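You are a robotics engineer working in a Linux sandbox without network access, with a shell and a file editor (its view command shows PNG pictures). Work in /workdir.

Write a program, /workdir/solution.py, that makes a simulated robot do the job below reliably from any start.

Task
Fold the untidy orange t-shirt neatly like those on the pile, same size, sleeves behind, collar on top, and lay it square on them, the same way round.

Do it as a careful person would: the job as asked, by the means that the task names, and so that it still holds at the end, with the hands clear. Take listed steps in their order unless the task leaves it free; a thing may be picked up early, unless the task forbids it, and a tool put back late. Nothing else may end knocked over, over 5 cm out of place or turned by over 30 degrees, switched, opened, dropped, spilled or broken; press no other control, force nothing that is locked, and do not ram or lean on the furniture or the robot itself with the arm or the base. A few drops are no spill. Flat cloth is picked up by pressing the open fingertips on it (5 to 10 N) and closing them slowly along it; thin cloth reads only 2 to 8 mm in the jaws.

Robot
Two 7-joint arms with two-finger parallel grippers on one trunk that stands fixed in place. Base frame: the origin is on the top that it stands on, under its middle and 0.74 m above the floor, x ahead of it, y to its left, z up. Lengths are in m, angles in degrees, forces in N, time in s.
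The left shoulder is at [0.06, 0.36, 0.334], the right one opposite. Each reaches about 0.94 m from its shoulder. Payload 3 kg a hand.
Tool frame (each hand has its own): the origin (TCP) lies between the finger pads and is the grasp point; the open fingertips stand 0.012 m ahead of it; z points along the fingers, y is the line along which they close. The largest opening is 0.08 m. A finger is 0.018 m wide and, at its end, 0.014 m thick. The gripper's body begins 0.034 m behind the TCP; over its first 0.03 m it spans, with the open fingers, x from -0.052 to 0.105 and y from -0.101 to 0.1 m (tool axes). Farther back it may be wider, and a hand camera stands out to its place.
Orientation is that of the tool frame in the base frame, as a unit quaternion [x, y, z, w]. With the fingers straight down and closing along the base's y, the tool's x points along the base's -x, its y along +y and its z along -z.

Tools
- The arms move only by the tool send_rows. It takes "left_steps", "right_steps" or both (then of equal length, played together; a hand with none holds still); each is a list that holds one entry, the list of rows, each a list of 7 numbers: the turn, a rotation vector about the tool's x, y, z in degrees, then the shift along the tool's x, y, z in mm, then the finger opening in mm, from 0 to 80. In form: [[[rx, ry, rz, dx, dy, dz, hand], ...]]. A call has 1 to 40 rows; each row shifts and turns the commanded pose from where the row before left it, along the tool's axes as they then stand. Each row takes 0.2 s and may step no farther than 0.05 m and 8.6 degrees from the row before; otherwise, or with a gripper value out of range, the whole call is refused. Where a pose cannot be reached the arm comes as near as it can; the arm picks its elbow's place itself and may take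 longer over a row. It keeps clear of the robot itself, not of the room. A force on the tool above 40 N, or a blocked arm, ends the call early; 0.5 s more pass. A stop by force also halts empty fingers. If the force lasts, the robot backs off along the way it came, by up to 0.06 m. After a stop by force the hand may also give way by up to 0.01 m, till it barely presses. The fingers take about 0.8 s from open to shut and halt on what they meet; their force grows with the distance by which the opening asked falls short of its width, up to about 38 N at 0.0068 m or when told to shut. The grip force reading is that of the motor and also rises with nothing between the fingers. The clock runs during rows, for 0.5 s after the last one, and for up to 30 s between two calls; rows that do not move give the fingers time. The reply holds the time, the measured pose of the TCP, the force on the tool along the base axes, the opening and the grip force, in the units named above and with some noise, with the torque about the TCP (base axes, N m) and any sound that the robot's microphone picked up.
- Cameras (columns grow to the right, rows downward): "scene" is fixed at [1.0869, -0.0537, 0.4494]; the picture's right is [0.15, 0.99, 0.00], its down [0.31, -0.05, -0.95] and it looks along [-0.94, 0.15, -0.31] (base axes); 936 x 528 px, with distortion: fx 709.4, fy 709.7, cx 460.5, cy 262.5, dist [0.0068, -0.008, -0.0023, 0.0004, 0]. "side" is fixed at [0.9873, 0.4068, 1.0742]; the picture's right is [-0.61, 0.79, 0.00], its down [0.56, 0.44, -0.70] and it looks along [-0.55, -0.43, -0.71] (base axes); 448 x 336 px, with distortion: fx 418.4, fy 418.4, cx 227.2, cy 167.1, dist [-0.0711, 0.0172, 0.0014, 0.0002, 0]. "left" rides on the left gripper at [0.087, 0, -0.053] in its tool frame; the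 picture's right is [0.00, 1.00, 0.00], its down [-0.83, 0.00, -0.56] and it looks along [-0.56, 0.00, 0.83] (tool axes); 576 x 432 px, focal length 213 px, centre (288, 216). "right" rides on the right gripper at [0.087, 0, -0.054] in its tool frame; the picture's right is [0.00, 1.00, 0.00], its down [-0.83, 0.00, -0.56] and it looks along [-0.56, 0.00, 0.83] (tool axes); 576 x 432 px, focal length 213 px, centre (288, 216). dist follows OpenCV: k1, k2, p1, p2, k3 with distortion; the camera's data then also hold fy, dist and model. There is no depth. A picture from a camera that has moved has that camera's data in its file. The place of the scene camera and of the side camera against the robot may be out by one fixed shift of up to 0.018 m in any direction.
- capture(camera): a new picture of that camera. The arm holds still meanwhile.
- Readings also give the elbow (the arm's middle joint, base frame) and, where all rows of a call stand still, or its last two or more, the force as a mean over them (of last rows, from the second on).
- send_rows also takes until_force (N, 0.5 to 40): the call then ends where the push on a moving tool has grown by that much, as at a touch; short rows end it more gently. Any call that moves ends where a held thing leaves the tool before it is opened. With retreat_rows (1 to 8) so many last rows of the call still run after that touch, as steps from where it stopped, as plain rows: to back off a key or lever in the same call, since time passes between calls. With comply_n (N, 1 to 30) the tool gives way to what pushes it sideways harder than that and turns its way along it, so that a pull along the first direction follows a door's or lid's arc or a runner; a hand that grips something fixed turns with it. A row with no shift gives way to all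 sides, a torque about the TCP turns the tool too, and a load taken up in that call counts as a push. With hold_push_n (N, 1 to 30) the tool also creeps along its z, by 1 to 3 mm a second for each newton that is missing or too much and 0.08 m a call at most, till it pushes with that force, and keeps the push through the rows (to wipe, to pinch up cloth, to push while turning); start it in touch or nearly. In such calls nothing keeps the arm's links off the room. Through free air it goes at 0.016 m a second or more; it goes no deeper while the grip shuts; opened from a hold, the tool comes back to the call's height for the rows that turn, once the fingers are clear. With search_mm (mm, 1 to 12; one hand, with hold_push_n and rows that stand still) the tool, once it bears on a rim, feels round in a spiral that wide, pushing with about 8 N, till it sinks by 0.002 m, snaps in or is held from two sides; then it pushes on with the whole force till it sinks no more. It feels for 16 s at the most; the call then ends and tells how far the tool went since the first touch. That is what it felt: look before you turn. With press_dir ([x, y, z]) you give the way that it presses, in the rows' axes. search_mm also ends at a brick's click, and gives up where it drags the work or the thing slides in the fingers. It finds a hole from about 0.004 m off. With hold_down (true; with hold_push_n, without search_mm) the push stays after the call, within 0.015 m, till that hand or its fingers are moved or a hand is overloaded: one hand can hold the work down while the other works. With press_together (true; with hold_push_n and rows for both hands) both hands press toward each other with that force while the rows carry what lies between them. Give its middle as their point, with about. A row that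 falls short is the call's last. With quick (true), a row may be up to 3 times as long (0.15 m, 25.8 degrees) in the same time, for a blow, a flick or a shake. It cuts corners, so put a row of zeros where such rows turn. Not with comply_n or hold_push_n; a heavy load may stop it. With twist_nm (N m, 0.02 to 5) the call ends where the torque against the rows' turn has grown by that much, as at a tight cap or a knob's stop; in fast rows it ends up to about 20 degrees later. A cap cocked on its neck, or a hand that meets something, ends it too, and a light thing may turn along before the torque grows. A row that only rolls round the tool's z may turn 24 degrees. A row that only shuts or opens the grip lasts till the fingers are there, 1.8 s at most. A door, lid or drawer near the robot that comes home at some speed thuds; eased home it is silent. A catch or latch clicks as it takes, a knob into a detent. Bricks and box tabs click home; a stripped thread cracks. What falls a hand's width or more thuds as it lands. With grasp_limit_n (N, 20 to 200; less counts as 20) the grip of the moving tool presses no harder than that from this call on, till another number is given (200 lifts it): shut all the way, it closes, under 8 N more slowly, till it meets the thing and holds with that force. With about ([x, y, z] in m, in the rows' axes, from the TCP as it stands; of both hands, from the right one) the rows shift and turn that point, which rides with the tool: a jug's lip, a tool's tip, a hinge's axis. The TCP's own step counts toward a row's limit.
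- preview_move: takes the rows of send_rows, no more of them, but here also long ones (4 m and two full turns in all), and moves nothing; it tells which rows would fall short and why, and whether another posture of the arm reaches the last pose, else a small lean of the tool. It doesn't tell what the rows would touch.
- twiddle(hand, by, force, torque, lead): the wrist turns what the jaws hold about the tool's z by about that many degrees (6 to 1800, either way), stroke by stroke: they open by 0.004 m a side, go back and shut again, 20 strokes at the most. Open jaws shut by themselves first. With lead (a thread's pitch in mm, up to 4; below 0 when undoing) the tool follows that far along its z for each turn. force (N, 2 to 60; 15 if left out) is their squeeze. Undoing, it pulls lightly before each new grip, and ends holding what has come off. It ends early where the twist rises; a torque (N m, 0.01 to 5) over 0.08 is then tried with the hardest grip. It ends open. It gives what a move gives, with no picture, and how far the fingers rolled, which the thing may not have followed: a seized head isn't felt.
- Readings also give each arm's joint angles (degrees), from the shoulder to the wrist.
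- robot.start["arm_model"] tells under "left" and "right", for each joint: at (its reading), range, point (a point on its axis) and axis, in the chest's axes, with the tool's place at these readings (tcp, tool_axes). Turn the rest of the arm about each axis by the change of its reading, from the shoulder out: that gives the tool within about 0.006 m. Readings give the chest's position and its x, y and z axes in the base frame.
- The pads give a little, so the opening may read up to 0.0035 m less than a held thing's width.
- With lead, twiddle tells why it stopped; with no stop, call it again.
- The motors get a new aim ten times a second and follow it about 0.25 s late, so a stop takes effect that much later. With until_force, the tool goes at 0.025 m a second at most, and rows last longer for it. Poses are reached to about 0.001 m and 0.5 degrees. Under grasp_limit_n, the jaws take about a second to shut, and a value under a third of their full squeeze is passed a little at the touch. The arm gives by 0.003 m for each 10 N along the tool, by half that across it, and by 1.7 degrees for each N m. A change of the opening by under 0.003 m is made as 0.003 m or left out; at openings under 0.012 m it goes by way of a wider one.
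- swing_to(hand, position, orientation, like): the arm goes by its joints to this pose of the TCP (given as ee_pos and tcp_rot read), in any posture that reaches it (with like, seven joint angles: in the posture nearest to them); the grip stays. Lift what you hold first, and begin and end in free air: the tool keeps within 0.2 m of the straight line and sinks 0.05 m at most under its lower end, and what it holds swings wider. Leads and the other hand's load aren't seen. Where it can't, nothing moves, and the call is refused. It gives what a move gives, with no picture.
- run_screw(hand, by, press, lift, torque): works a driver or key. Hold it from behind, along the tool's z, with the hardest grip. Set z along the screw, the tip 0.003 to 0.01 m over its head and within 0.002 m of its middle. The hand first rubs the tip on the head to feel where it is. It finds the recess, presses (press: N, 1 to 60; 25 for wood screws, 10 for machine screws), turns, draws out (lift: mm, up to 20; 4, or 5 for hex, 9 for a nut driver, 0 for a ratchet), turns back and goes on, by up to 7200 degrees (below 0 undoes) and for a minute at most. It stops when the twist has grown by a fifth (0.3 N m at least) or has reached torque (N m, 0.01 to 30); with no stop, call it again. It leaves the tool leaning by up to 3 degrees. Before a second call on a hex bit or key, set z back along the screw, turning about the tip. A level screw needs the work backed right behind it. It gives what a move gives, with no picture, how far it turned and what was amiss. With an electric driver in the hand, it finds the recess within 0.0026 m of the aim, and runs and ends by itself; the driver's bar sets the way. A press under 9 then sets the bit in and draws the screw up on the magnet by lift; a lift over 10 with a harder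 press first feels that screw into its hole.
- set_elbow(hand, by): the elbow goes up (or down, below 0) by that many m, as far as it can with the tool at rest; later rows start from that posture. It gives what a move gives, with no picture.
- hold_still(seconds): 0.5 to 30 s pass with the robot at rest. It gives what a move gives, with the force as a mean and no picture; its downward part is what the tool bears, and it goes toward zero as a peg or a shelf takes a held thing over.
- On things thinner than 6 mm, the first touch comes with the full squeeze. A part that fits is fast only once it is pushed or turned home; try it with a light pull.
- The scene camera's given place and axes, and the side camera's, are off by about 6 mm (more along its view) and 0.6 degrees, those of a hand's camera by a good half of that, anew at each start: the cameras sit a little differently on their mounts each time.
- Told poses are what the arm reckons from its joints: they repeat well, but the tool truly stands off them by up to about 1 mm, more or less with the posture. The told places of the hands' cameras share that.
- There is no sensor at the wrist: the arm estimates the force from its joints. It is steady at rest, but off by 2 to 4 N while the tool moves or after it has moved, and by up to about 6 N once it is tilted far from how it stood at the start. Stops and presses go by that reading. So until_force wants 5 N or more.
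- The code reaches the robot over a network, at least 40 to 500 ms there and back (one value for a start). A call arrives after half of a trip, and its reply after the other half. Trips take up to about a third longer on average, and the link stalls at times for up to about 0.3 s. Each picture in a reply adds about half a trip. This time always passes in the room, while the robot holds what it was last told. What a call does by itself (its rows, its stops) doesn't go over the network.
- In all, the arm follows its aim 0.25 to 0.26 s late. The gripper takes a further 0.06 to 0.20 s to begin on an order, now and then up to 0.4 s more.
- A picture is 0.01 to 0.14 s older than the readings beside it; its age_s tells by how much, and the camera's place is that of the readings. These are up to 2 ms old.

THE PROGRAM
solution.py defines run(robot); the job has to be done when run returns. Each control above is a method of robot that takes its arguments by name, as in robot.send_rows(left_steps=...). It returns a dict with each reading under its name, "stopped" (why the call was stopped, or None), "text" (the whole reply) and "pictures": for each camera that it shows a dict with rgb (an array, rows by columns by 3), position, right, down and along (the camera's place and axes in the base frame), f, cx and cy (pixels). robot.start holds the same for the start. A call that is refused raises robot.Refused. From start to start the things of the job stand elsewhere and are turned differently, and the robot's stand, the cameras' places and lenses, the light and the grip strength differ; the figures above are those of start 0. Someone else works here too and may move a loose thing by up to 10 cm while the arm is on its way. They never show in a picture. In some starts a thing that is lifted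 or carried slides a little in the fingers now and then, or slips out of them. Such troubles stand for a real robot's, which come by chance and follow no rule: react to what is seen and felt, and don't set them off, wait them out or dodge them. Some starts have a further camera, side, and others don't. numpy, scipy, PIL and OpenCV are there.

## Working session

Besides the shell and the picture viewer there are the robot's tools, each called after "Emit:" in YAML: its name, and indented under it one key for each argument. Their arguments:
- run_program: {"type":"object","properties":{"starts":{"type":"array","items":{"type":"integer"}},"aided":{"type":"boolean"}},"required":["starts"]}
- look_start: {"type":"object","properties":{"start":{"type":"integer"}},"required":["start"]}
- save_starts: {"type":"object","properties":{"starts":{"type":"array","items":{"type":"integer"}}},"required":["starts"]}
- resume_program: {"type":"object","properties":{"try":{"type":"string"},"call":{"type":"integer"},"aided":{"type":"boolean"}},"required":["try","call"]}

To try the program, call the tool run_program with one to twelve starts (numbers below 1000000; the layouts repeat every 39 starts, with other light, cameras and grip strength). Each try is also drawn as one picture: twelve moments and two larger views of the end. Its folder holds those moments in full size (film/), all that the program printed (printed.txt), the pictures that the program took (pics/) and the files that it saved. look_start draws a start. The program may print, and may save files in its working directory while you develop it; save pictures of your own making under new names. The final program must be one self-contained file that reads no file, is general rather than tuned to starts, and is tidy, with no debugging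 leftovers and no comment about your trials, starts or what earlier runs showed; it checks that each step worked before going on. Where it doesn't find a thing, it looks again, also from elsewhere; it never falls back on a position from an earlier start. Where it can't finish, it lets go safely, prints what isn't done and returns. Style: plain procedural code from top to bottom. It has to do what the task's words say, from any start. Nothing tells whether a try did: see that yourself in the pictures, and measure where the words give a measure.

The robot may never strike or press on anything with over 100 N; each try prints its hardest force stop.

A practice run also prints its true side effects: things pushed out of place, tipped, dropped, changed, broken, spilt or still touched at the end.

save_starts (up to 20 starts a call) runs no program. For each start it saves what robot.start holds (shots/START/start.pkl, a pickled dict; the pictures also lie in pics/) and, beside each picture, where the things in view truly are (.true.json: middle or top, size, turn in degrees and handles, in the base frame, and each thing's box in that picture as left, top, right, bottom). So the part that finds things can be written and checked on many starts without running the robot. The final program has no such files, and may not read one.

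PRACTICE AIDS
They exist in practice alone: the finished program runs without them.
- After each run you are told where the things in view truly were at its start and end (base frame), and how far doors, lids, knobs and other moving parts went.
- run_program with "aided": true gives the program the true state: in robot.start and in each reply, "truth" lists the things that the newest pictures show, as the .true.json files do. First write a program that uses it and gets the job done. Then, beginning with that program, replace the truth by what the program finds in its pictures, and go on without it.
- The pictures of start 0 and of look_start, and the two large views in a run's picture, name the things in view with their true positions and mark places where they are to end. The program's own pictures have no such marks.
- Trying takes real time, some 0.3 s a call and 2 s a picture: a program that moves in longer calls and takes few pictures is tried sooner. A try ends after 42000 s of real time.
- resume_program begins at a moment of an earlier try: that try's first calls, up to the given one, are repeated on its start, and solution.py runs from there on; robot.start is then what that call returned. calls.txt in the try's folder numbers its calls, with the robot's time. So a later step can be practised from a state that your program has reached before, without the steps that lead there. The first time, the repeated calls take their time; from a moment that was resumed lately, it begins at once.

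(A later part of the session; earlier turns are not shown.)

```bash
cd /workdir; sed -n 1,420p dev/main.py
```

```text
"""Folds the untidy orange t-shirt like those on the pile and lays it on them.

The shirt is hung by its hem and drawn face down over the table's edge, its sleeves are stroked out,
both sides are folded in, the hem is folded to the collar, and the packet is turned over onto the pile.
Places on the shirt are given as s, from the hem toward the collar, and t, to the left of its middle.
"""
import cv2
import numpy as np
from scipy.optimize import least_squares
from scipy.spatial.transform import Rotation as Rot

SIDE = {"left": 1, "right": -1}
ROOM = 0.229                      # least distance from shoulder to wrist that the elbow allows with ease
CAMERA = [0.087, 0, -0.053]       # a hand's camera in its tool frame
CORNER = np.array([0.0, -0.48])   # corner of the plan views
GRID = 0.001                      # their pixel
BODY, LENGTH, SPAN = 0.32, 0.44, 0.25   # the flat shirt's width, length and reach of a sleeve from its middle
HELD = 0.0012                     # jaws that read less than this are empty
state = {}


class Trouble(Exception):
    """A step did not go as planned."""


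# ---------------------------------------------------------------- geometry

def unit(v):
    return np.array(v, float) / np.linalg.norm(v)


def heading(v):
    return np.degrees(np.arctan2(v[1], v[0]))


def way_at(degrees):
    return np.array([np.cos(np.radians(degrees)), np.sin(np.radians(degrees))])


def leftward(v):
    return np.array([-v[1], v[0]])


def at(frame, s, t):
    return frame[0] + s * frame[1] + t * leftward(frame[1])


def local(frame, points):
    return (points - frame[0]) @ frame[1], (points - frame[0]) @ leftward(frame[1])


def line(points, toward):
    """The straight line through the points, as a frame that points this way."""
    fit = cv2.fitLine(points.astype(np.float32), cv2.DIST_HUBER, 0.001, 1e-5, 1e-5).ravel().astype(float)
    return fit[2:], fit[:2] * np.sign(fit[:2] @ toward)


def area(outline):
    return cv2.contourArea((1000 * outline).astype(np.float32)) / 1e6


def centre(outline):
    m = cv2.moments((1000 * outline).astype(np.float32))
    return np.array([m["m10"], m["m01"]]) / m["m00"] / 1000


def hull(outline):
    corners = cv2.convexHull(outline.astype(np.float32))[:, 0].astype(float)
    return np.vstack([np.linspace(a, b, 1 + int(np.linalg.norm(b - a) / GRID), endpoint=False)
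                      for a, b in zip(corners, np.roll(corners, -1, axis=0))])


def oblong(outline, toward, straight):
    """Frame in the middle of an outline's near end, and its width; its sides run straight for that long."""
    fits = []
    for a in heading(toward) + np.arange(-30, 30, 0.25):
        frame = np.zeros(2), way_at(a)
        s, t = local(frame, outline)
        band = t[(s > s.min() + 0.03) & (s < s.min() + straight)]
        sides = band[band < band.mean()], band[band > band.mean()]
        low, high = map(np.median, sides)
        end = s[(s < s.min() + 0.06) & (np.abs(t - (low + high) / 2) < 0.4 * (high - low))]
        if len(end):
            fits.append((sum(np.abs(v - np.median(v)).mean() for v in sides),
                         (at(frame, np.median(end), (low + high) / 2), frame[1]), high - low))
    if not fits:
        raise Trouble("the shirt has no straight sides")
    return min(fits, key=lambda fit: fit[0])[1:]


# ---------------------------------------------------------------- moving

def down(yaw=0.0, pitch=0.0, dx=0.0, dy=0.0):
    """Fingers down at this yaw, pitched about the closing line, the wrist leant toward +x and +y."""
    return (Rot.from_rotvec([-dy, dx, 0], degrees=True) * Rot.from_euler("z", yaw, degrees=True)
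            * Rot.from_quat([0, 1, 0, 0]) * Rot.from_euler("y", pitch, degrees=True))


def shoulder(hand):
    return np.array([0.06, 0.36 * SIDE[hand], 0.334])


def room(hand, p, r):
    """Distance from shoulder to wrist."""
    v = shoulder(hand) - p
    along = v @ r.apply([0, 0, 1])
    return np.hypot(np.sqrt(v @ v - along ** 2) - 0.088, along + 0.207)


def eased(hand, p, r):
    """The orientation, leant away from the shoulder as far as the elbow needs."""
    away = unit((p - shoulder(hand))[:2])
    for lean in np.arange(0, 50, 0.5):
        leant = Rot.from_rotvec([-lean * away[1], lean * away[0], 0], degrees=True) * r
        if room(hand, p, leant) >= ROOM - 0.008:
            break
    return leant


def tips(xy, height, r, opening):
    """The pose in which the lowest corner of the fingertips stands at this height."""
    y = opening / 2000 + 0.014
    drop = -r.apply([[a, b, 0.012] for a in (-0.009, 0.009) for b in (-y, y)])[:, 2].min()
    height += AIR  # DBG
    return np.array([*xy, height + drop]), r, opening


def raised(pose, by):
    return pose[0] + [0, 0, by], pose[1], pose[2]


def measured(hand):
    return np.array(state["reply"][hand + "_ee_pos"], float), Rot.from_quat(state["reply"][hand + "_tcp_rot"])


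def settle(*hands):
    """Takes the measured pose as the one that the next rows start from."""
    for h in hands:
        state["aim"][h] = (*measured(h), state["aim"][h][2])


def between(poses, goals, step, turn):
    """Evenly spaced poses, for all hands together, from poses up to goals."""
    turns = {h: (poses[h][1].inv() * g[1]).as_rotvec() for h, g in goals.items()}
    n = max(max(np.linalg.norm(g[0] - poses[h][0]) / step, np.degrees(np.linalg.norm(turns[h])) / turn)
            for h, g in goals.items())
    n = max(1, int(np.ceil(n - 1e-6)))
    return [{h: (poses[h][0] + k / n * (g[0] - poses[h][0]), poses[h][1] * Rot.from_rotvec(k / n * turns[h]), g[2])
             for h, g in goals.items()} for k in range(1, n + 1)]


def calls(step, ways):
    """The rows that take the hands through waypoints (place, orientation, opening); None keeps a value."""
    last = {h: state["aim"][h] for h in ways}
    poses = [last]
    for k in range(len(next(iter(ways.values())))):
        goals = {}
        for h, way in ways.items():
            p, r, opening = [old if new is None else new for old, new in zip(last[h], way[k])]
            goals[h] = np.array(p, float), r, opening
        for row in between(last, goals, step[k] if isinstance(step, list) else step, 8.0):
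            poses += between(poses[-1], {h: (p, eased(h, p, r), w) for h, (p, r, w) in row.items()}, 0.0495, 8.5)
        last = goals
    for first in range(0, len(poses) - 1, 40):
        part = poses[first:first + 41]
        yield part[-1], {h + "_steps": [[[*map(float, (a[h][1].inv() * b[h][1]).as_rotvec(degrees=True)),
                                          *map(float, 1000 * a[h][1].inv().apply(b[h][0] - a[h][0])), float(b[h][2])]
                                         for a, b in zip(part, part[1:])]] for h in ways}


def go(step=0.048, **ways):
    """Moves the named hands through their waypoints, by so many m a row."""
    for end, steps in calls(step, ways):
        reply = state["reply"] = state["robot"].send_rows(**steps)
        state["aim"].update(end)
        if reply["stopped"] or "out of reach" in reply["text"]:
            show("STOP")  # DBG
            settle(*ways)
            raise Trouble(reply["stopped"] or "a pose is out of reach")


def ready(**poses):
    """Swings the hands, one after the other, to these poses in free air, with the forearms turned outward."""
    for h, (p, r, opening) in poses.items():
        r = eased(h, np.array(p), r)
        swing = -SIDE[h] * heading(p - shoulder(h))
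        roll = (SIDE[h] * (heading(r.apply([0, 1, 0])) - 90) + 270) % 360 - 270
        try:
            state["reply"] = state["robot"].swing_to(hand=h, position=[*map(float, p)], orientation=r.as_quat().tolist(),
                                                     like=[float(swing - 10), 5, 5, 165, -30, 0, float(swing + 25 + roll)])
            settle(h)
            show("ready", [h])  # DBG
        except state["robot"].Refused as refusal:
            print("Going there by rows:", refusal)
            go(**{h: [(p, r, opening)]})


def reachable(**ways):
    text = state["robot"].preview_move(**next(calls(0.048, ways))[1])["text"]
    if "fall short" in text: log("preview", text[:260])  # DBG
    return "fall short" not in text


def holding(*hands):
    if AIR: return True  # DBG
    return all(state["reply"][h + "_width"] >= HELD for h in hands)


# ---------------------------------------------------------------- seeing

def capture():
    return snap("left", state.get("tag", ""))  # DBG
    return state["robot"].capture(camera="left")["pictures"]["left"]


def look(x, y, yaw=0.0, lean=0.0):
    """A picture from the left hand's camera, held high over this place, with the right hand out of its way."""
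    r = down(yaw, 34, lean)
    go(left=[([x, y, 0.42] - r.apply(CAMERA), r, 80)], right=[([0.45, -0.40, 0.28], down(0, 20), 80)])
    return capture()


def lens(picture, mount):
    """Place and axes of the camera, with the error of its mount taken out."""
    axes = np.array([picture["right"], picture["down"], picture["along"]])
    return picture["position"] + mount[:3] @ axes, Rot.from_rotvec(mount[3:]).as_matrix() @ axes


def plan(picture, z):
    """The level plane at this height as seen straight from above; rows run along x and columns along y."""
    place, axes = lens(picture, state["mount"])
    x, y = np.meshgrid(CORNER[0] + GRID * np.arange(660), CORNER[1] + GRID * np.arange(1200), indexing="ij")
    rays = (np.stack([x, y, np.full_like(x, z)], -1) - place) @ axes.T
    pixels = picture["f"] * rays[..., :2] / np.maximum(rays[..., 2:], 1e-3) + [picture["cx"] - 0.5, picture["cy"] - 0.5]
    view = cv2.remap(np.asarray(picture["rgb"]), pixels.astype(np.float32), None, cv2.INTER_LINEAR)
    return cv2.GaussianBlur(view.astype(np.float32), (0, 0), 1.2) + 2


def orange(view):
    r, g, b = cv2.split(view)
    rough = (g < 0.66 * r) & (b < 0.55 * r)
    core = cv2.erode(rough.astype(np.float32), np.ones((9, 9)))
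    level = cv2.blur((r - g) * core, (61, 61)) / (cv2.blur(core, (61, 61)) + 1e-4)
    mask = (rough & (r - g > 0.55 * level)).astype(np.uint8)
    return cv2.morphologyEx(mask, cv2.MORPH_CLOSE, cv2.getStructuringElement(cv2.MORPH_ELLIPSE, (9, 9)))


def outlines(mask, least):
    """The outlines of a mask's patches over that area, largest first, in the base frame."""
    found = cv2.findContours(mask.astype(np.uint8), cv2.RETR_EXTERNAL, cv2.CHAIN_APPROX_NONE)[0]
    return sorted((c[:, 0, ::-1] * GRID + CORNER for c in found if cv2.contourArea(c) * GRID ** 2 > least),
                  key=area, reverse=True)


def filled(outline, view):
    points = np.round((outline - CORNER)[:, ::-1] / GRID).astype(np.int32)
    return cv2.fillPoly(np.zeros(view.shape[:2], np.uint8), [points], 1)


def badge(view, outline, least):
    """The middle of the pale print on the chest, if that much of it shows inside the outline."""
    inside = cv2.erode(filled(outline, view), np.ones((7, 7))) > 0
    pale = view[..., 1] / view[..., 0]
    found = outlines(inside & (pale > np.median(pale[inside]) + 0.15), least)
    return centre(found[0]) if found else None


def pile_in(picture, z):
    """The outline of a shirt that lies folded and face up, and the middle of its print."""
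    view = plan(picture, z)
    for outline in outlines(orange(view), 0.02):
        mark = badge(view, outline, 0.0025)
        if mark is not None:
            return outline, mark
    return None


def over_pile(z, *first):
    """Looks for the pile from one place after the other."""
    for x, y in (*first, (0.40, 0.42), (0.42, 0.55), (0.40, 0.22), (0.40, 0.0)):
        picture = look(x, y)
        if pile_in(picture, z):
            return picture
    raise Trouble("the pile is not in sight")


def measure_pile(picture, z):
    """The pile's frame, in the middle of its folded edge and pointing to the collar, and its measures."""
    outline, mark = pile_in(picture, z - 0.004)
    frame, width = oblong(hull(outline), centre(outline) - mark, 0.17)
    length = local(frame, outline)[0].max()
    log("pile", frame[0], heading(frame[1]), "w", width, "l", length, "z", z, "mark", np.array(local(frame, mark)))  # DBG
    return {"frame": frame, "width": width, "length": length, "top": z, "mark": mark, "middle": at(frame, length / 2, 0)}


def table_edge(picture):
    """The x of the table's front edge, where the colour changes all across the view."""
    first, middle = round((0.42 - CORNER[0]) / GRID), round((picture["position"][1] - CORNER[1]) / GRID)
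    view = plan(picture, 0)[first:first + 170, max(0, middle - 400):middle + 200]
    blue = np.percentile(view[..., 2] / view.sum(2), 75, axis=1)
    return 0.42 + GRID * (3 + np.argmax(np.abs(blue[6:] - blue[:-6])))


def see_shirt(z, x=0.40):
    """The outline of the shirt on the table, and whether a good part of its print shows."""
    for dx, dy in ((0, 0), (0.04, -0.05), (0, 0.12)):
        view = plan(look(x + dx, state["lane"] + dy), z)
        found = [c for c in outlines(orange(view), 0.025) if np.linalg.norm(centre(c) - state["pile"]["middle"]) > 0.17]
        if found:
            outline = min(found, key=lambda c: np.linalg.norm(centre(c) - [0.3, state["lane"]]))
            state["seen"] = outline, z
            if AIR: return air_outline(outline)  # DBG
            return outline, badge(view, outline, 0.0006) is not None
    raise Trouble("the shirt is not in sight")


def still_there(xy):
    """Whether the cloth round this place lies as it did at the last look."""
    outline, z = state["seen"]
    view = plan(capture(), z)
    turn = np.linspace(0, 2 * np.pi, 40)
    near = filled(xy + 0.05 * np.c_[np.cos(turn), np.sin(turn)], view)
    was, now = filled(outline, view) & near, orange(view) & near
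    log("overlap", float((was & now).sum() / max(1, (was | now).sum())))  # DBG
    if AIR: return True  # DBG
    return (was & now).sum() > 0.5 * (was | now).sum()


# ---------------------------------------------------------------- handling cloth

def let_go(hands, away=(0, 0), opening=28):
    """Opens the fingers a little and lifts them off the cloth."""
    ways = {h: [(None, None, opening)] + [(state["aim"][h][0] + [*away, z], None, None) for z in (0.015, 0.06)] for h in hands}
    go(step=0.015, **ways)


def pinch(choices, sweeps, check, inward=(0, 0), least=HELD):
    """Pinches the cloth at the first choice of poses that the arms reach; tells whether all hands hold it.

    The hands come down from the side of inward. One that is named in sweeps moves that way while it shuts,
    so that its leading finger stands still on the cloth and the other one gathers the edge up against it.
    """
    for grips in choices:
        ways = {h: [(g[0] + [*inward, 0.06], g[1], g[2]), raised(g, 0.022), raised(g, 0.005), g] for h, g in grips.items()}
        if reachable(**ways):
            break
    else:
        raise Trouble("the cloth is out of reach")
    try:
        go(**{h: way[:1] for h, way in ways.items()})
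        if check and not still_there(grips["left"][0][:2]):
            return False
        go(step=0.03, **{h: way[1:2] for h, way in ways.items()})
        settle(*ways)
        go(step=[0.009, 0.0025], **{h: way[2:] for h, way in ways.items()})
        show("down", grips)  # DBG
        shut = {}
        for h, (p, _, opening) in grips.items():
            p = p + [0, 0, 0.0003 * max(0, state["reply"][h + "_ft_force"][2] - 9)]
            sweep = np.array([*sweeps.get(h, (0, 0)), 0]) * opening / 2000
            shut[h] = [(p + sweep * (q - 0.2), None, opening * max(0, 1 - q)) for q in (0.2, 0.4, 0.6, 0.8, 1, 1.2, 1.2)]
            if h not in sweeps: shut[h] = [(p, None, 0)] * (7 if sweeps else 1)  # DBG
        go(**shut)
        show("shut", grips)  # DBG
        if AIR: return True  # DBG
        if all(state["reply"][h + "_width"] >= least for h in grips):
            return True
    except Trouble as trouble:
        print("Pinching again:", trouble)
    log("PINCH FAILED")  # DBG
    let_go(grips, inward)
    return False


def fold_over(ways):
    """Carries pinched cloth along these ways; if a hand loses it, the cloth is laid back where it was."""
    start = {h: state["aim"][h] for h in ways}
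    try:
        go(**ways)
        show("over", ways)  # DBG
        if holding(*ways):
            return True
    except Trouble as trouble:
        print("Laying the cloth back:", trouble)
    log("FOLD FAILED")  # DBG
    reached = np.argmin([np.linalg.norm(pose[0] - measured("left")[0]) for pose in ways["left"]])
    go(**{h: way[:reached][::-1] + [raised(start[h], 0.004)] for h, way in ways.items()})
    return False


# ---------------------------------------------------------------- the steps

def survey():
    """Finds the pile and the table's edge. The pile's print, seen from four sides, also trues the camera."""
    state["tag"] = "survey"  # DBG
    for _ in range(3):
        first = over_pile(0.055)
        mark = pile_in(first, 0.055)[1]
        sights = []
        for picture in [first] + [look(mark[0] + dx, mark[1] + dy, yaw, lean) for dx, dy, yaw, lean in
                                  ((0.02, -0.02, 70, 0), (0.14, -0.04, 0, 25), (0, -0.16, -80, 0))]:
            found = pile_in(picture, 0.055)
            if found:
                place, axes = lens(picture, state["mount"])
                sights.append((picture, unit(axes @ ([*found[1], 0.055] - place))))

        def misses(x):
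            errors = [x[:3] / 0.004, x[3:6] / 0.006]
            for picture, ray in sights:
                place, axes = lens(picture, x[:6])
                errors.append(np.cross(ray @ axes, x[6:] - place) / 0.0005)
            return np.concatenate(errors)

        fit = least_squares(misses, [0] * 6 + [*mark, 0.055], x_scale=0.001)
        log("mount", fit.x, fit.cost, len(sights))  # DBG
        if len(sights) >= 3 and fit.cost < 30:
            state["mount"] = fit.x[:6]
            state["pile"] = measure_pile(first, fit.x[8])
            state["edge"] = table_edge(first)
            state["lane"] = min(0.0, state["pile"]["middle"][1] - 0.405)
```

```bash
cd /workdir; sed -n 420,700p dev/main.py
```

```text
            state["lane"] = min(0.0, state["pile"]["middle"][1] - 0.405)
            log("edge", state["edge"], "lane", state["lane"])  # DBG
            return
    raise Trouble("the pile could not be measured")


def hem_of_untidy(outline):
    """A frame along the hem, from the corner at the tip of the diagonal fold to the one that lies on the chest."""
    tip = outline[np.argmax(np.linalg.norm(outline - centre(outline), axis=1))]
    inward = unit(centre(outline) - tip)
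    far = np.linalg.norm(outline - tip, axis=1)
    sides = [(sign * local((tip, inward), outline)[1] > 0) & (far > 0.04) for sign in (1, -1)]
    sides.sort(key=lambda side: np.sum(np.abs(local(line(outline[side & (far < 0.17)], inward), outline)[1]) < 0.005))
    seam, fold = line(outline[sides[0] & (far < 0.17)], inward), line(outline[sides[1] & (far < 0.33)], inward)
    corner = at(fold, -local(seam, fold[0])[1] / (fold[1] @ leftward(seam[1])), 0)
    hem = leftward(seam[1]) * np.sign(leftward(seam[1]) @ fold[1])
    log("untidy", area(outline), corner, heading(2 * (hem @ fold[1]) * fold[1] - hem), float(seam[1] @ fold[1]))  # DBG
    if not 0.2 < seam[1] @ fold[1] < 0.75 or np.linalg.norm(corner - tip) > 0.04:
        raise Trouble("the corners of the hem can't be made out")
    return corner, 2 * (hem @ fold[1]) * fold[1] - hem


def spread():
    """Hangs the shirt by the corners of its hem and draws it face down over the table's edge."""
    state["tag"] = "untidy"  # DBG
    for attempt in range(4):
        hem = hem_of_untidy(see_shirt(0.008, 0.36)[0])
        slant, wide, low = V["h1"]
        corner, tip = at(hem, BODY - 0.0175, -0.002), at(hem, 0.008, -0.004)
        check_hem(corner, tip)  # DBG
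        a = heading(hem[1])
        sweep = way_at(a + 90 + slant)
        yaw = np.clip(heading(tip - shoulder("left")[:2]), a - 20, a + 20)
        tilt = next((t for t in range(60) if room("left", np.array([*tip, 0.016]), down(yaw, t)) >= ROOM), 60)
        ready(left=([0.40, 0.25, 0.22], down(yaw * 0.7, tilt * 0.5), 40), right=([0.42, -0.20, 0.22], down(a + 180), wide))
        choices = [{"right": tips(corner - sweep * wide / 2000, low, down(a + 180 + slant), wide), "left": tips(tip + along * hem[1], 0.0018, down(yaw, tilt + more), 40)}
                   for more, along in ((0, 0), (5, 0.002), (8, 0.007), (11, 0.010), (13, 0.015), (15, 0.020))]
        if pinch(choices[attempt:], {"right": sweep}, attempt < 3, inward=(0.02, -0.02)):
            break
    else:
        raise Trouble("the hem could not be pinched")
    corner, tip = (state["aim"][h][0][:2] for h in ("right", "left"))
    half, edge = np.linalg.norm(tip - corner) / 2, state["edge"]
    near = 0.145 if edge > 0.5 else V["narrow"]
    lane = np.array([near, 0]), unit([0.44 - near, state["lane"]])
    path = [(0.37, 0.28, 0, 0), (0.40, 0.50, 0, 0), (edge + 0.055, 0.50, 0, 0), (edge + 0.065, 0.11, 0, 0),
            (edge - 0.015, 0.06, 0, 0), (0.27, 0.04, 5, 0), (near + 0.015, 0.03, 18, 10), (near, 0.024, 20, 11)]
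    path = [(x, z + AIR, dx, dy) for x, z, dx, dy in path]  # DBG
    ways = {}
    for h, grip in (("right", corner), ("left", tip)):
        ways[h] = [([*(grip + 0.02 * leftward(hem[1])), 0.06], None, 0)]
        ways[h] += [([*at(lane, (x - near) / lane[1][0], SIDE[h] * half), z],
                     down(heading(lane[1]) - 90 * SIDE[h], 0, dx, -SIDE[h] * dy), 0) for x, z, dx, dy in path]
    go(step=[0.02, 0.035, 0.03, 0.03, 0.048, 0.035, 0.035, 0.03, 0.01], **ways)
    show("laid")  # DBG
    tipped = Rot.from_rotvec([0, 8, 0], degrees=True)
    go(step=0.02, **{h: [(None, None, 30), (p + [-0.005, 0, 0.03], tipped * r, None), (p + [0.05, 0, 0.07], None, None)]
                     for h, (p, r, _) in state["aim"].items()})


def see_flat():
    """Outline and frame of the shirt, which must lie open and face down."""
    outline, face_up = see_shirt(0.003)
    frame, width = oblong(outline, [1, 0], 0.21)
    length = local(frame, outline)[0].max()
    log("flat", frame[0], heading(frame[1]), "w", width, "l", length, face_up, cuff_tip(outline, frame, -1), cuff_tip(outline, frame, 1))  # DBG
    if face_up or abs(width - BODY) > 0.035 or length < min(LENGTH, state["edge"] - frame[0][0]) - 0.035:
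        raise Trouble("the shirt does not lie open and face down")
    return outline, frame


def cuff_tip(outline, frame, sign):
    """s and |t| of the outermost corner of the sleeve on this side."""
    s, t = local(frame, outline)
    k = np.argmax(np.where((s > 0.26) & (s < 0.38), 0.1 * s + sign * t, -1))
    return np.array([s[k], sign * t[k]])


def smooth_sleeves():
    """Strokes out a sleeve that is rolled up or pleated, while the other hand holds the shirt down."""
    state["tag"] = "flat"  # DBG
    for attempt in range(3):
        outline, frame = see_flat()
        short = [h for h in ("right", "left") if cuff_tip(outline, frame, SIDE[h])[1] < SPAN - 0.012]
        if AIR and not attempt: short = ["right", "left"]  # DBG
        if not short or attempt == 2:
            return outline, frame
        a = heading(frame[1])
        for hand in short:
            sign, other = SIDE[hand], "left" if hand == "right" else "right"
            pile = state["pile"]
            reach = min(SPAN + 0.005, pile["middle"][1] - pile["width"] / 2 - 0.025 - at(frame, 0.3, 0)[1] if sign > 0 else 1)
            hold = tips(at(frame, 0.32, -sign * 0.08), 0.0015, down(a + sign * 90), 50)
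            z0, z1, opening = V["stroke"][attempt]
            stroke = [tips(at(frame, s, sign * t), z, down(a - sign * 90, pitch), opening) for s, t, z, pitch in
                      ((0.315, 0.11, z0, 10), (0.295, 0.18, z1, 20), (0.275, reach, z1, 28))]
            go(step=[0.048, 0.03], **{h: [raised(pose, 0.07), raised(pose, 0.022)] for h, pose in ((other, hold), (hand, stroke[0]))})
            settle(*SIDE)
            go(step=[0.009, 0.003], **{h: [raised(pose, 0.005), pose] for h, pose in ((other, hold), (hand, stroke[0]))})
            show("hold")  # DBG
            go(step=[0.018, 0.015, 0.025], **{hand: stroke[1:] + [raised(stroke[2], 0.025)], other: [hold, hold, raised(hold, 0.025)]})
            go(**{hand: [raised(stroke[2], 0.09)], other: [raised(hold, 0.07)]})


def see_half():
    """Outline and frame of the shirt with its right side folded in; the frame's axis is that of the strip to be."""
    outline = see_shirt(0.004)[0]
    frame, width = oblong(outline, [1, 0], 0.21)
    s, t = local(frame, outline)
    side = outline[(s > 0.02) & (s < min(0.38, state["edge"] - frame[0][0])) & (t < 0)]
    fold = line(side, frame[1])
    log("half", frame[0], heading(frame[1]), heading(fold[1]), "w", width, "rough", np.abs(local(fold, side)[1]).max())  # DBG
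    if abs(width - (BODY + state["strip"]) / 2) > 0.035 or np.abs(local(fold, side)[1]).max() > 0.03:
        raise Trouble("the right side is not folded in straight")
    return outline, (at(fold, local(fold, frame[0])[0], state["strip"] / 2), fold[1])


def fold_side(near, far, seen, see):
    """Folds one side in: the hand on that side takes the cuff, the other one the side seam by the hem."""
    sign, fold = SIDE[near], state["strip"] / 2
    for attempt in range(4):
        outline, frame = see() if attempt else seen
        state["tag"] = "side" + near  # DBG
        a, across = heading(frame[1]), sign * leftward(frame[1])
        inset, opening, height, arc, roll = V["side"]
        inset, opening = inset + 0.002 * attempt, opening + 4 * attempt
        s, t = local(frame, outline)
        seam = np.median(sign * t[(s > 0.03) & (s < 0.1) & (sign * t > 0)])
        cuff = cuff_tip(outline, frame, sign)
        log("side", near, "seam", seam, "cuff", cuff, frame[0], a)  # DBG
        go(**{near: [([*at(frame, 0.36, sign * 0.26), 0.2], down(a, 30), opening)],
              far: [([*at(frame, 0.2, -sign * 0.08), 0.2], down(a + sign * 110), opening)]})
        turned = a - sign * V["turn"][near == "left"]
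        sweeps = {near: way_at(turned - sign * 90), far: -across}
        choices = [{near: tips(at(frame, cuff[0] - 0.004, sign * (cuff[1] - inset)), height, down(turned, 30), opening),
                    far: tips(at(frame, up, sign * (seam - inset)), height, down(a + sign * 179, -lean), opening)}
                   for up, lean in ((V["hem_s"], 0), (V["hem_s"], 15), (0.06, 15), (0.06, 28), (0.08, 28), (0.1, 28))]
        done = pinch(choices, sweeps, attempt < 3)
        if done:
            ways = {}
            for h in SIDE:
                p, r, _ = state["aim"][h]
                flap = sign * local(frame, p[:2])[1] - fold
                ways[h] = []
                for q in np.linspace(0, np.pi, 13)[1:]:
                    share = (1 - np.cos(q)) / 2
                    ways[h].append((np.array([*(p[:2] - across * share * (2 * flap - V["bend"][h == far])), 0.014 + 0.018 * share + arc * flap * np.sin(q)]),
                                    Rot.from_rotvec([-sign * roll * share, 0, 0], degrees=True) * r, 0))
                    ways[h][-1][0][2] += AIR  # DBG
            done = fold_over(ways)
            let_go(SIDE, -V["away"] * across if done else (0, 0), 26)
        go(**{near: [([*at(frame, 0.36, sign * 0.15), 0.2], down(a, 30), 80)],
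              far: [([*at(frame, 0.22, -sign * 0.12), 0.2], down(a + sign * 110), 80)]})
        if done:
            state["was"] = frame; state["tag"] = "folded" + near  # DBG
            return
    raise Trouble(f"the {near} side could not be folded in")


def halve():
    """Folds the hem up to the collar."""
    for attempt in range(4):
        outline = see_shirt(0.006)[0]
        frame, width = oblong(outline, [1, 0], 0.34)
        s, t = local(frame, outline)
        log("strip", frame[0], heading(frame[1]), "w", width, "l", s.max(), "out", np.abs(t).max() - width / 2, profile(outline, frame))  # DBG
        if abs(width - state["strip"]) > 0.035 or np.abs(t).max() > width / 2 + 0.04 or s.max() < 0.33:
            raise Trouble("the sides are not folded in evenly")
        state["tag"] = "halve"  # DBG
        a, along = heading(frame[1]), frame[1]
        inset, opening, height, side, sweep = V["halve"]
        inset, opening = inset + 0.003 * attempt, opening + 6 * attempt
        choices = [{h: tips(at(frame, inset + deeper, sign * (width / 2 - side)), height, down(a - sign * 90, pitch, lean), opening)
                    for h, sign in SIDE.items()} for deeper, pitch, lean in ((0, 0, 0), (0, -6, 3), (0.006, -6, 5), (0.012, -10, 8))]
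        ready(**{h: ([*at(frame, 0.2, sign * 0.14), 0.18], down(a - sign * 90), opening) for h, sign in SIDE.items()})
        if not pinch(choices, dict.fromkeys(SIDE, along) if sweep else {}, attempt < 3, inward=0.06 * along):
            continue
        travel = 2 * (LENGTH - state["pile"]["length"] - local(frame, state["aim"]["left"][0][:2])[0]) - V["crease"]
        ways = {}
        for h in SIDE:
            p, r, _ = state["aim"][h]
            ways[h] = []
            for q in np.linspace(0, np.pi, 18)[1:]:
                share = (1 - np.cos(q)) / 2
                ways[h].append((np.array([*(p[:2] + share * travel * along), 0.017 + 0.025 * share + 0.14 * np.sin(q)]),
                                Rot.from_rotvec([0, 14 * np.sin(q) - 15 * share, 0], degrees=True) * r, 0))
                ways[h][-1][0][2] += AIR  # DBG
        done = fold_over(ways)
        let_go(SIDE, V["away2"] * along if done else 0.005 * along, 30)
        if done:
            state["tag"] = "packet"  # DBG
            return
    raise Trouble("the hem could not be folded up")


def stack():
    """Lifts the packet by its folded edge and draws it face up onto the pile."""
    for attempt in range(4):
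        state["tag"] = "pile"  # DBG
        top, middle = state["pile"]["top"], state["pile"]["middle"]
        pile = state["pile"] = measure_pile(over_pile(top, middle + [0.03, 0]), top)
        state["tag"] = "packet"  # DBG
        outline = see_shirt(0.014, 0.42)[0]
        frame, width = oblong(outline, [1, 0], 0.14)
        s, t = local(frame, outline)
        log("packet", frame[0], heading(frame[1]), "w", width, "l", s.max(), "out", np.abs(t).max() - width / 2, profile(outline, frame))  # DBG
        if s.max() > pile["length"] + 0.05:
            raise Trouble("the shirt is not folded in half")
        state["tag"] = "last"  # DBG
        a = heading(frame[1])
        inset, opening, height, lean, sweep = V["last"]
        half, pitch = V["half"], dict(left=V["pitch"][0], right=V["pitch"][1])
        choices = [{h: tips(at(frame, inset + 0.004 * attempt, sign * half), height, down(a - sign * 90, pitch[h] - more, lean), opening + 8 * attempt)
                    for h, sign in SIDE.items()} for more in (0, 4, 8)]
        ready(**{h: raised(pose, 0.06) for h, pose in choices[0].items()})
        if pinch(choices, dict.fromkeys(SIDE, frame[1]) if sweep else {}, attempt < 3, least=0.004 if attempt < 2 else HELD):
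            break
    else:
        raise Trouble("the packet could not be pinched")
    lay(frame)


def lay(frame):
    pile = state["pile"]
    outward, top = -pile["frame"][1], pile["top"]
    top += AIR  # DBG
    a = heading(outward)
    lean, back, high, end, low, last = V["lay"]
    held = local(frame, state["aim"]["left"][0][:2])[0]
    high, end = high - held, end + held
    half, pitch = V["half"] + V["taut"], dict(left=V["pitch"][2], right=V["pitch"][3])

    def pose(h, s, z, tilt, share=1.0):
        return [*at(pile["frame"], s, -SIDE[h] * half), top + z], down(a - SIDE[h] * 90, pitch[h] * share, *(tilt * outward)), 0

    go(step=[0.02, 0.03, 0.035, 0.03],
       **{h: [([*at(frame, 0.03, sign * V["half"]), 0.08], None, 0),
              ([*at(frame, 0.10, 0.04 + sign * half), top + 0.265], down(a - sign * 90, pitch[h] / 2), 0),
              pose(h, 0.065, 0.265, 30, 0.7), pose(h, back, 0.255, lean, 0.7)] for h, sign in SIDE.items()})
    show("above"); snap("scene", "above"); snap("left", "above"); snap("right", "above")  # DBG
    go(step=[0.015, 0.02, 0.02], **{h: [pose(h, back, high, lean, 0.7), pose(h, (back + end) / 2 - 0.012, 0.124, (lean + last) / 2, 0.85), pose(h, end, low, last)] for h in SIDE})
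    show("end")  # DBG
    go(step=0.015, **{h: [(None, None, V["open"]), (pose(h, end - 0.025, low + 0.02, last)[0], None, None),
                          (pose(h, end - 0.03, 0.145, last)[0], None, None)] for h in SIDE})
    go(right=[([0.45, 0.0, 0.28], down(45, 10), 80)])
    state["tag"] = "done"  # DBG
    picture = look(*(pile["middle"] + [0.03, 0]))
    finale(picture)  # DBG


def run(robot):
    state.update(robot=robot, reply=robot.start, mount=np.zeros(6), aim={})
    for h in SIDE:
        state["aim"][h] = (*measured(h), round(1000 * robot.start[h + "_width"]))
    choose(robot)  # DBG
    try:
        if V.get("exp"): return globals()[V["exp"]]()  # DBG
        survey()
        state["strip"] = state["pile"]["width"] - V["less"]
        if V.get("only"): return only()  # DBG
        spread()
        fold_side("right", "left", smooth_sleeves(), see_flat)
        fold_side("left", "right", see_half(), see_half)
        halve()
        stack()
        print("The shirt lies folded on the pile.")
    except (Trouble, robot.Refused) as trouble:
        log("NOT DONE", traceback.format_exc()[-600:])  # DBG
        print("Not done:", trouble)
    except Exception:  # DBG
        log("CRASH", traceback.format_exc()[-900:])  # DBG
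```

```bash
cd /workdir; cat dev/dbg.py dev/dbg2.py; cat dev/s.py dev/r.sh; ls keep keep/* runs | head -120
```

```text
import time, traceback
T0 = time.time()
IDS = {(1.087, -0.054, 0.449): 0, (1.07, 0.198, 0.515): 1, (0.454, -0.746, 0.447): 2, (1.061, 0.203, 0.492): 3, (1.099, 0.13, 0.483): 4, (0.654, 0.608, 0.406): 5, (1.128, 0.169, 0.398): 6, (0.334, -0.695, 0.411): 7, (0.995, 0.177, 0.41): 8, (0.375, -0.685, 0.467): 9, (1.108, 0.113, 0.344): 10, (0.765, -0.584, 0.347): 11, (0.685, -0.498, 0.451): 12, (0.404, 0.777, 0.455): 13, (0.683, -0.506, 0.436): 14, (1.164, 0.057, 0.323): 15, (1.055, 0.408, 0.391): 16, (0.832, -0.551, 0.449): 17, (1.005, -0.449, 0.383): 18, (1.146, -0.076, 0.365): 19, (1.068, 0.459, 0.301): 20, (0.727, -0.429, 0.399): 21, (0.996, -0.461, 0.423): 22, (0.394, -0.738, 0.517): 23, (0.974, 0.38, 0.291): 24, (1.065, -0.272, 0.496): 25, (0.98, -0.327, 0.295): 26, (1.1, 0.16, 0.457): 27, (0.412, 0.815, 0.37): 28, (1.062, 0.256, 0.314): 29, (0.967, 0.367, 0.464): 30, (0.776, -0.586, 0.299): 31, (1.181, -0.037, 0.323): 32, (0.839, -0.503, 0.525): 33, (0.32, 0.783, 0.357): 34, (0.333, -0.725, 0.37): 35, (1.155, 0.112, 0.332): 36, (0.526, -0.688, 0.357): 37, (1.073, 0.416, 0.304): 38, (1.05, 0.252, 0.424): 39}


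def log(*a):
    with open("log.txt", "a") as f:
        f.write(" ".join(str(np.round(x, 4).tolist()) if isinstance(x, (np.ndarray, float)) else str(x) for x in a) + "\n")


def show(tag="", hands=("left", "right")):
    r = state["reply"]
    log("#", tag, "t=%.1f real=%.0f" % (r["clock"], time.time() - T0), r["stopped"] or "")
    for h in hands:
        log("   ", h[0], r[h + "_ee_pos"], "e", np.round(1000 * (measured(h)[0] - state["aim"][h][0]), 1), "F", r[h + "_ft_force"], "w", r[h + "_width"], r[h + "_grip_force"], [round(a) for a in r[h + "_joint angles"]])
    extra = [l for l in r["text"].split("\n") if not l.startswith(("clock", "left_", "right_", "chest", "left joints", "right joints", "stops so"))]
    if extra:
        log("    text:", extra)


def snap(cam, tag=""):
    r = state["robot"].capture(camera=cam)
    state["shots"] = state.get("shots", 0) + 1
    p = r["pictures"][cam]
    name = "s%02d_%s_%s" % (state["shots"], tag, cam)
    cv2.imwrite(name + ".png", p["rgb"][:, :, ::-1])
    import json
    json.dump({k: np.asarray(v).tolist() for k, v in p.items() if k != "rgb"} | {"truth": r.get("truth")}, open(name + ".json", "w"))
    for t in r.get("truth", []):
        if t["name"] == "orange t-shirt":
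            t = {k: v for k, v in t.items() if k not in ("name", "box", "boxes", "corners")}
            if t != state.get("told"):
                log("    truth", t)
            state["told"] = t
    state["truth"] = r.get("truth")
    return p


def start_id(robot):
    p = robot.start["pictures"].get("scene") or robot.capture(camera="scene")["pictures"]["scene"]
    return IDS.get(tuple(np.round(p["position"], 3).tolist()))


def truth(name="orange t-shirt"):
    return max((t for t in state["truth"] if t["name"] == name), key=lambda t: t["centre"][2])


def choose(robot):
    k = start_id(robot)
    V.update(BASE); V.update(VARIANTS.get(k, {}))
    log(k, V)


def profile(c, frame):
    s, t = local(frame, c)
    return [[int(1000 * f(t[np.abs(s - x) < 0.006])) for f in (np.min, np.max)] for x in np.arange(0.02, s.max() - 0.01, 0.05)]


def check_hem(g1, g2):
    if state.get("truth"):
        c = np.array(truth()["own_corners"])[:, :2]
        u = unit(c[1] - c[0]); n = np.array([u[1], -u[0]])
        log("hem error u,n", np.round(1000 * np.array([[(g - w) @ u, (g - w) @ n] for g, w in ((g1, c[0] + 0.0135 * u + 0.017 * n), (g2, c[1] - 0.014 * u + 0.005 * n))]), 1))


def air_outline(outline):
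    tag = state["tag"]; x0 = (0.145 if state["edge"] > 0.5 else V["narrow"]) - 0.033; f = state["strip"] / 2 if "strip" in state else 0.09
    half = [[0, 0.16], [0.26, 0.158], [0.243, 0.193], [0.33, 0.25], [0.40, 0.13], [0.44, 0.055], [0.425, 0]]
    cut = [[0, f], [0.42, f], [0.44, 0.055], [0.425, 0]]
    short = [[0.215, f], [0.42, f], [0.44, 0.055], [0.425, 0]]
    if tag == "untidy": return outline, True
    l, r = {"flat": (half, half), "foldedright": (half, cut), "foldedleft": (cut, cut), "packet": (short, short)}[tag]
    fr = np.array([x0 + 0.033, 0]), unit([0.44 - x0 - 0.033, state["lane"]])
    poly = np.array([at(fr, s - 0.033, t) for s, t in l + [[s, -t] for s, t in r[::-1]] + l[:1]])
    return np.vstack([np.linspace(a, b, int(np.linalg.norm(b - a) / 0.001) + 1, endpoint=False) for a, b in zip(poly, poly[1:])]), False


def finale(picture):
    pile = state["pile"]
    for z in (pile["top"] + 0.02,):
        found = pile_in(picture, z)
        if found:
            s, t = local(pile["frame"], found[0])
            log("final", z, "s", s.min(), s.max() - pile["length"], "t", t.min() + pile["width"] / 2, t.max() - pile["width"] / 2, "mark", np.array(local(pile["frame"], found[1])))
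    if not AIR:
        snap("scene", "done")
        x, y = pile["middle"]
        for tag, p, r in (("inner", [x, y - 0.27, 0.20], down(-90, 34, 0, -55)),):
            try:
                go(left=[([p[0], p[1], 0.32], r, 80), (p - r.apply(CAMERA), r, 80)]); snap("left", tag); go(left=[([p[0], p[1], 0.32], r, 80)])
            except Trouble: pass


def only():
    for step in V["only"]:
        if step == "spread": spread()
        if step == "stack": stack()
        if step == "left": state["tag"] = "foldedright"; fold_side("left", "right", see_half(), see_half)
        if step == "grid": grid()


def grid():
    state["tag"] = "untidy"
    hem = hem_of_untidy(see_shirt(0.008, 0.36)[0])
    corner, tip = at(hem, BODY - 0.019, -0.007), at(hem, 0.008, -0.004)
    a = heading(leftward(hem[1]))
    go(right=[([0.42, -0.20, 0.22], down(a + 60), 44)], left=[([0.40, 0.25, 0.22], down((a - 90) * 0.7, 15), 40)])
    log("a", a, "from shoulder", heading(tip - shoulder("left")[:2]), np.linalg.norm(tip - shoulder("left")[:2]))
    for back in (0, 10, 18):
        for turn in (-30, -20, -10, 0, 10, 20):
            row = []
            for tilt in (26, 32, 38, 44, 50, 56):
                grips = {"right": tips(corner, 0.002, down(a + 90, -back), 44), "left": tips(tip, 0.0018, down(a - 90 + turn, tilt), 40)}
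                ways = {h: [(g[0] + [0.02, -0.02, 0.06], g[1], g[2]), raised(g, 0.022), raised(g, 0.005), g] for h, g in grips.items()}
                text = state["robot"].preview_move(**next(calls(0.048, ways))[1])["text"]
                import re
                ms = re.findall(r"(left|right) hand would fall short: row ([\d, ]+) \(row \d+: (.*?); short by ([\d.]+) m", text)
                row.append("+".join(h[0] + ("B" if "body" in w else "O" if "other" in w else "?") + str(int(1000 * float(d))) + "@" + r.split(",")[0] for h, r, w, d in ms) or ("ok" if "fall short" not in text else "x"))
            log("grid", back, turn, "".join("%-18s" % r for r in row))
    log("tilt by room", [next(t for t in range(60) if room("left", np.array([*tip, 0.016]), down(a - 90 + turn, t)) >= ROOM) for turn in (-30, -20, -10, 0, 10, 20)])


def h1test():
    kind, U, N, opening, height, sweep, tilt = V["t"]   # U, N: place where the jaws end up
    snap("scene", "before"); t0 = truth()
    c = np.array(t0["own_corners"])[:, :2]
    u = unit(c[1] - c[0]); n = np.array([u[1], -u[0]])
    ang = np.radians(kind)                     # 0: close along n (hem side), 90: along u (seam side)
    inward = np.cos(ang) * n + np.sin(ang) * u
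    yaw = heading(n) + 90 + kind
    end = c[0] + U / 1000 * u + N / 1000 * n
    shift = sweep * opening / 2000 * inward
    r = down(yaw, 0, *(tilt * inward))
    g = tips(end - shift, height / 1000, r, opening)
    go(right=[([0.42, -0.20, 0.2], down(yaw * 0.7), opening), raised(g, 0.07), raised(g, 0.022)])
    settle("right")
    go(step=[0.009, 0.0025], right=[raised(g, 0.005), g])
    show("down", ["right"]); snap("right", "down")
    f = state["reply"]["right_ft_force"][2]
    shares = (0.2, 0.4, 0.6, 0.8, 1, 1.2, 1.2) if sweep else (1,)
    go(right=[(g[0] + [*(shift * (q - 0.2 if sweep else 0)), 0], None, opening * max(0, 1 - q)) for q in shares])
    w0 = state["reply"]["right_width"]; snap("right", "shut")
    go(step=0.02, right=[([*(end + 0.02 * n), 0.06], None, 0)])
    w1 = state["reply"]["right_width"]; snap("right", "low"); snap("scene", "low")
    go(step=0.03, right=[([*(end + 0.06 * n + 0.04 * u), 0.15], None, 0)])
    w2 = state["reply"]["right_width"]; snap("right", "high"); snap("scene", "high"); t1 = truth()
    d = np.array(t1["own_corners"][0]) - measured("right")[0]
    log("result", V["t"], "F", f, "w", w0, w1, w2, "N", state["reply"]["right_grip_force"], "corner", np.round(1000 * np.array([d[:2] @ u, d[:2] @ n, d[2]])), "neck moved", round(1000 * np.linalg.norm(np.subtract(t1["neck"], t0["neck"]))),
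        "sleeve z", t1["own_corners"][2][2], t1["own_corners"][3][2])
# s.py RUN starts regex cols width [ortho x0 x1 y0 y1 z]  -> v/a.png
import sys;sys.path.insert(0,'/workdir/dev')
from u import *
import re
run,starts,pat,cols,w=sys.argv[1],sys.argv[2],sys.argv[3],int(sys.argv[4]),int(sys.argv[5])
b=list(map(float,sys.argv[6:]))
ds=sorted(glob.glob(f'/workdir/runs/{run}_*'),key=lambda s:int(re.search(r'start(\d+)',s).group(1)))
ims=[]
for d in ds:
    k=re.search(r'start(\d+)',d).group(1)
    if starts!='-' and k not in starts.split(','): continue
    for f in sorted(glob.glob(d+'/s[0-9]*.png')):
        n=os.path.basename(f)[:-4]
        if not re.search(pat,n): continue
        if len(b)==5: im=ortho(load(f),b[4],b[0:2],b[2:4],(b[3]-b[2])/w)
        elif len(b)==4:
            p=load(f); c=project(p,np.array(b[:3])); r=p['f']*b[3]/((np.array(b[:3])-p['position'])@p['along']); s=w/(2*r)
            im=cv2.warpAffine(p['rgb'][:,:,::-1],np.array([[s,0,w/2-s*c[0]],[0,s,w*3/8-s*c[1]]]),(w,w*3//4),flags=cv2.INTER_CUBIC)
        else:
            im=cv2.imread(f); im=cv2.resize(im,(w,w*im.shape[0]//im.shape[1]),interpolation=cv2.INTER_AREA)
        cv2.putText(im,k+' '+n[1:],(25,30),0,0.5,(0,255,0),1); ims.append(im)
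sheet(ims,cols,'/workdir/v/a.png'); print(len(ims))
#!/bin/bash
# r.sh RUN [regex]: key lines
for d in $(ls -d /workdir/runs/$1_* | sort -V); do echo "== ${d##*_} $(cat $d/printed.txt | tr '\n' ' ' | cut -c1-300)"; grep -E "^(${2:-hem error|flat|strip|packet|final|PINCH|FOLD|NOT DONE|CRASH})" $d/log.txt | cut -c1-${3:-150}; done
keep/main_013.py
keep/main_016.py
keep/sol_013.py
keep/sol_016.py

keep:
007_start0
007_start1
007_start10
007_start11
007_start12
007_start14
007_start15
007_start17
007_start22
007_start28
007_start34
007_start4
010_start0
010_start1
010_start13
010_start16
010_start2
010_start21
010_start22
010_start27
010_start30
010_start35
010_start38
010_start4
011_start13
011_start18
011_start19
011_start21
011_start24
011_start28
011_start3
011_start33
011_start5
011_start6
011_start8
011_start9
013_start0
013_start1
013_start13
013_start16
013_start18
013_start2
013_start21
013_start22
013_start27
013_start35
013_start38
013_start4
016_start10
016_start16
016_start18
016_start21
016_start22
016_start23
016_start28
016_start3
016_start30
016_start33
016_start37
016_start9
023_start10
023_start16
023_start18
023_start21
023_start22
023_start23
023_start28
023_start3
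023_start30
023_start33
023_start37
023_start9
main_013.py
main_016.py
sol_013.py
sol_016.py

keep/007_start0:
pics

keep/007_start1:
pics

keep/007_start10:
pics

keep/007_start11:
pics

keep/007_start12:
pics

keep/007_start14:
pics

keep/007_start15:
pics

keep/007_start17:
pics

keep/007_start22:
pics

keep/007_start28:
pics

keep/007_start34:
pics

keep/007_start4:
pics

keep/010_start0:
```

```bash
cd /workdir; ls runs | head -80; ls runs/023_start30*; cat dev/u.py; python3 dev/s.py 023 - '_flat_' 6 300 0.05 0.62 -0.33 0.33 0.003
```

```text
003_start0
004_start0
005_start0
005_start1
005_start2
005_start3
005_start4
005_start7
006_start0
006_start1
006_start10
006_start11
006_start12
006_start14
006_start15
006_start18
006_start22
006_start28
006_start34
006_start4
007_start0
007_start1
007_start10
007_start11
007_start12
007_start14
007_start15
007_start17
007_start22
007_start28
007_start34
007_start4
008_start0
008_start1
008_start13
008_start16
008_start18
008_start2
008_start21
008_start35
009_start0
009_start1
009_start16
009_start18
009_start2
009_start21
009_start27
009_start35
010_start0
010_start1
010_start13
010_start16
010_start2
010_start21
010_start22
010_start27
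010_start30
010_start35
010_start38
010_start4
011_start13
011_start18
011_start19
011_start21
011_start24
011_start28
011_start3
011_start33
011_start5
011_start6
011_start8
011_start9
012_start0
012_start13
012_start16
012_start18
012_start21
012_start22
012_start35
012_start9
calls.txt
film.png
log.txt
printed.txt
s01_survey_left.json
s01_survey_left.png
s02_survey_left.json
s02_survey_left.png
s03_survey_left.json
s03_survey_left.png
s04_survey_left.json
s04_survey_left.png
s05_untidy_left.json
s05_untidy_left.png
s06_untidy_left.json
s06_untidy_left.png
s07_flat_left.json
s07_flat_left.png
s08_flat_left.json
s08_flat_left.png
s09_sideright_left.json
s09_sideright_left.png
s10_foldedright_left.json
s10_foldedright_left.png
s11_sideleft_left.json
s11_sideleft_left.png
s12_foldedleft_left.json
s12_foldedleft_left.png
s13_halve_left.json
s13_halve_left.png
s14_pile_left.json
s14_pile_left.png
s15_packet_left.json
s15_packet_left.png
s16_last_left.json
s16_last_left.png
s17_above_scene.json
s17_above_scene.png
s18_above_left.json
s18_above_left.png
s19_above_right.json
s19_above_right.png
s20_done_left.json
s20_done_left.png
s21_done_scene.json
s21_done_scene.png
s22_inner_left.json
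s22_inner_left.png
solution.py
import json,cv2,numpy as np,glob,os,sys
def load(path):
    path=path.replace('.png','')
    d=json.load(open(path+'.json')); d={k:(np.array(v) if isinstance(v,list) else v) for k,v in d.items()}
    d['rgb']=cv2.imread(path+'.png')[:,:,::-1].copy(); return d
def project(p,P):
    d=P-p['position']; z=d@p['along']; z=np.where(z>1e-3,z,np.nan); x=d@p['right']/z; y=d@p['down']/z
    if 'dist' in p:
        k1,k2,p1,p2,k3=p['dist']; r=x*x+y*y; g=1+k1*r+k2*r*r
        x,y=x*g+2*p1*x*y+p2*(r+2*x*x),y*g+p1*(r+2*y*y)+2*p2*x*y
    return np.nan_to_num(np.stack([p['cx']+p['f']*x,p['cy']+p.get('fy',p['f'])*y],-1),nan=-99)
def ortho(p,z=0.005,x=(-0.05,0.65),y=(-0.45,0.6),res=0.001,grid=True):
    X,Y=np.meshgrid(np.arange(*x,res),np.arange(*y,res),indexing='ij')
    uv=project(p,np.stack([X,Y,X*0+z],-1)).astype(np.float32)-0.5
    im=cv2.remap(p['rgb'],uv[...,0],uv[...,1],cv2.INTER_CUBIC)[:,:,::-1].copy()
    if grid:
        for a in np.arange(np.ceil(x[0]*10),x[1]*10)/10:
            cv2.putText(im,'%.1f'%a,(0,int((a-x[0])/res)+4),0,0.4,(0,255,255),1)
            for b in np.arange(np.ceil(y[0]*10),y[1]*10)/10:
                cv2.drawMarker(im,(int(round((b-y[0])/res)),int(round((a-x[0])/res))),(255,255,0),cv2.MARKER_CROSS,6,1)
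                cv2.putText(im,'%.1f'%b,(int((b-y[0])/res)-10,12),0,0.4,(0,255,255),1)
    return im
def sheet(ims,cols,out,w=None):
    if w: ims=[cv2.resize(i,(w,int(i.shape[0]*w/i.shape[1])),interpolation=cv2.INTER_AREA) for i in ims]
    H=max(i.shape[0] for i in ims);W=max(i.shape[1] for i in ims)
    rows=-(-len(ims)//cols); o=np.zeros((rows*H,cols*W,3),np.uint8)
    for k,i in enumerate(ims): o[k//cols*H:k//cols*H+i.shape[0],k%cols*W:k%cols*W+i.shape[1]]=i
    cv2.imwrite(out,o)
33
```

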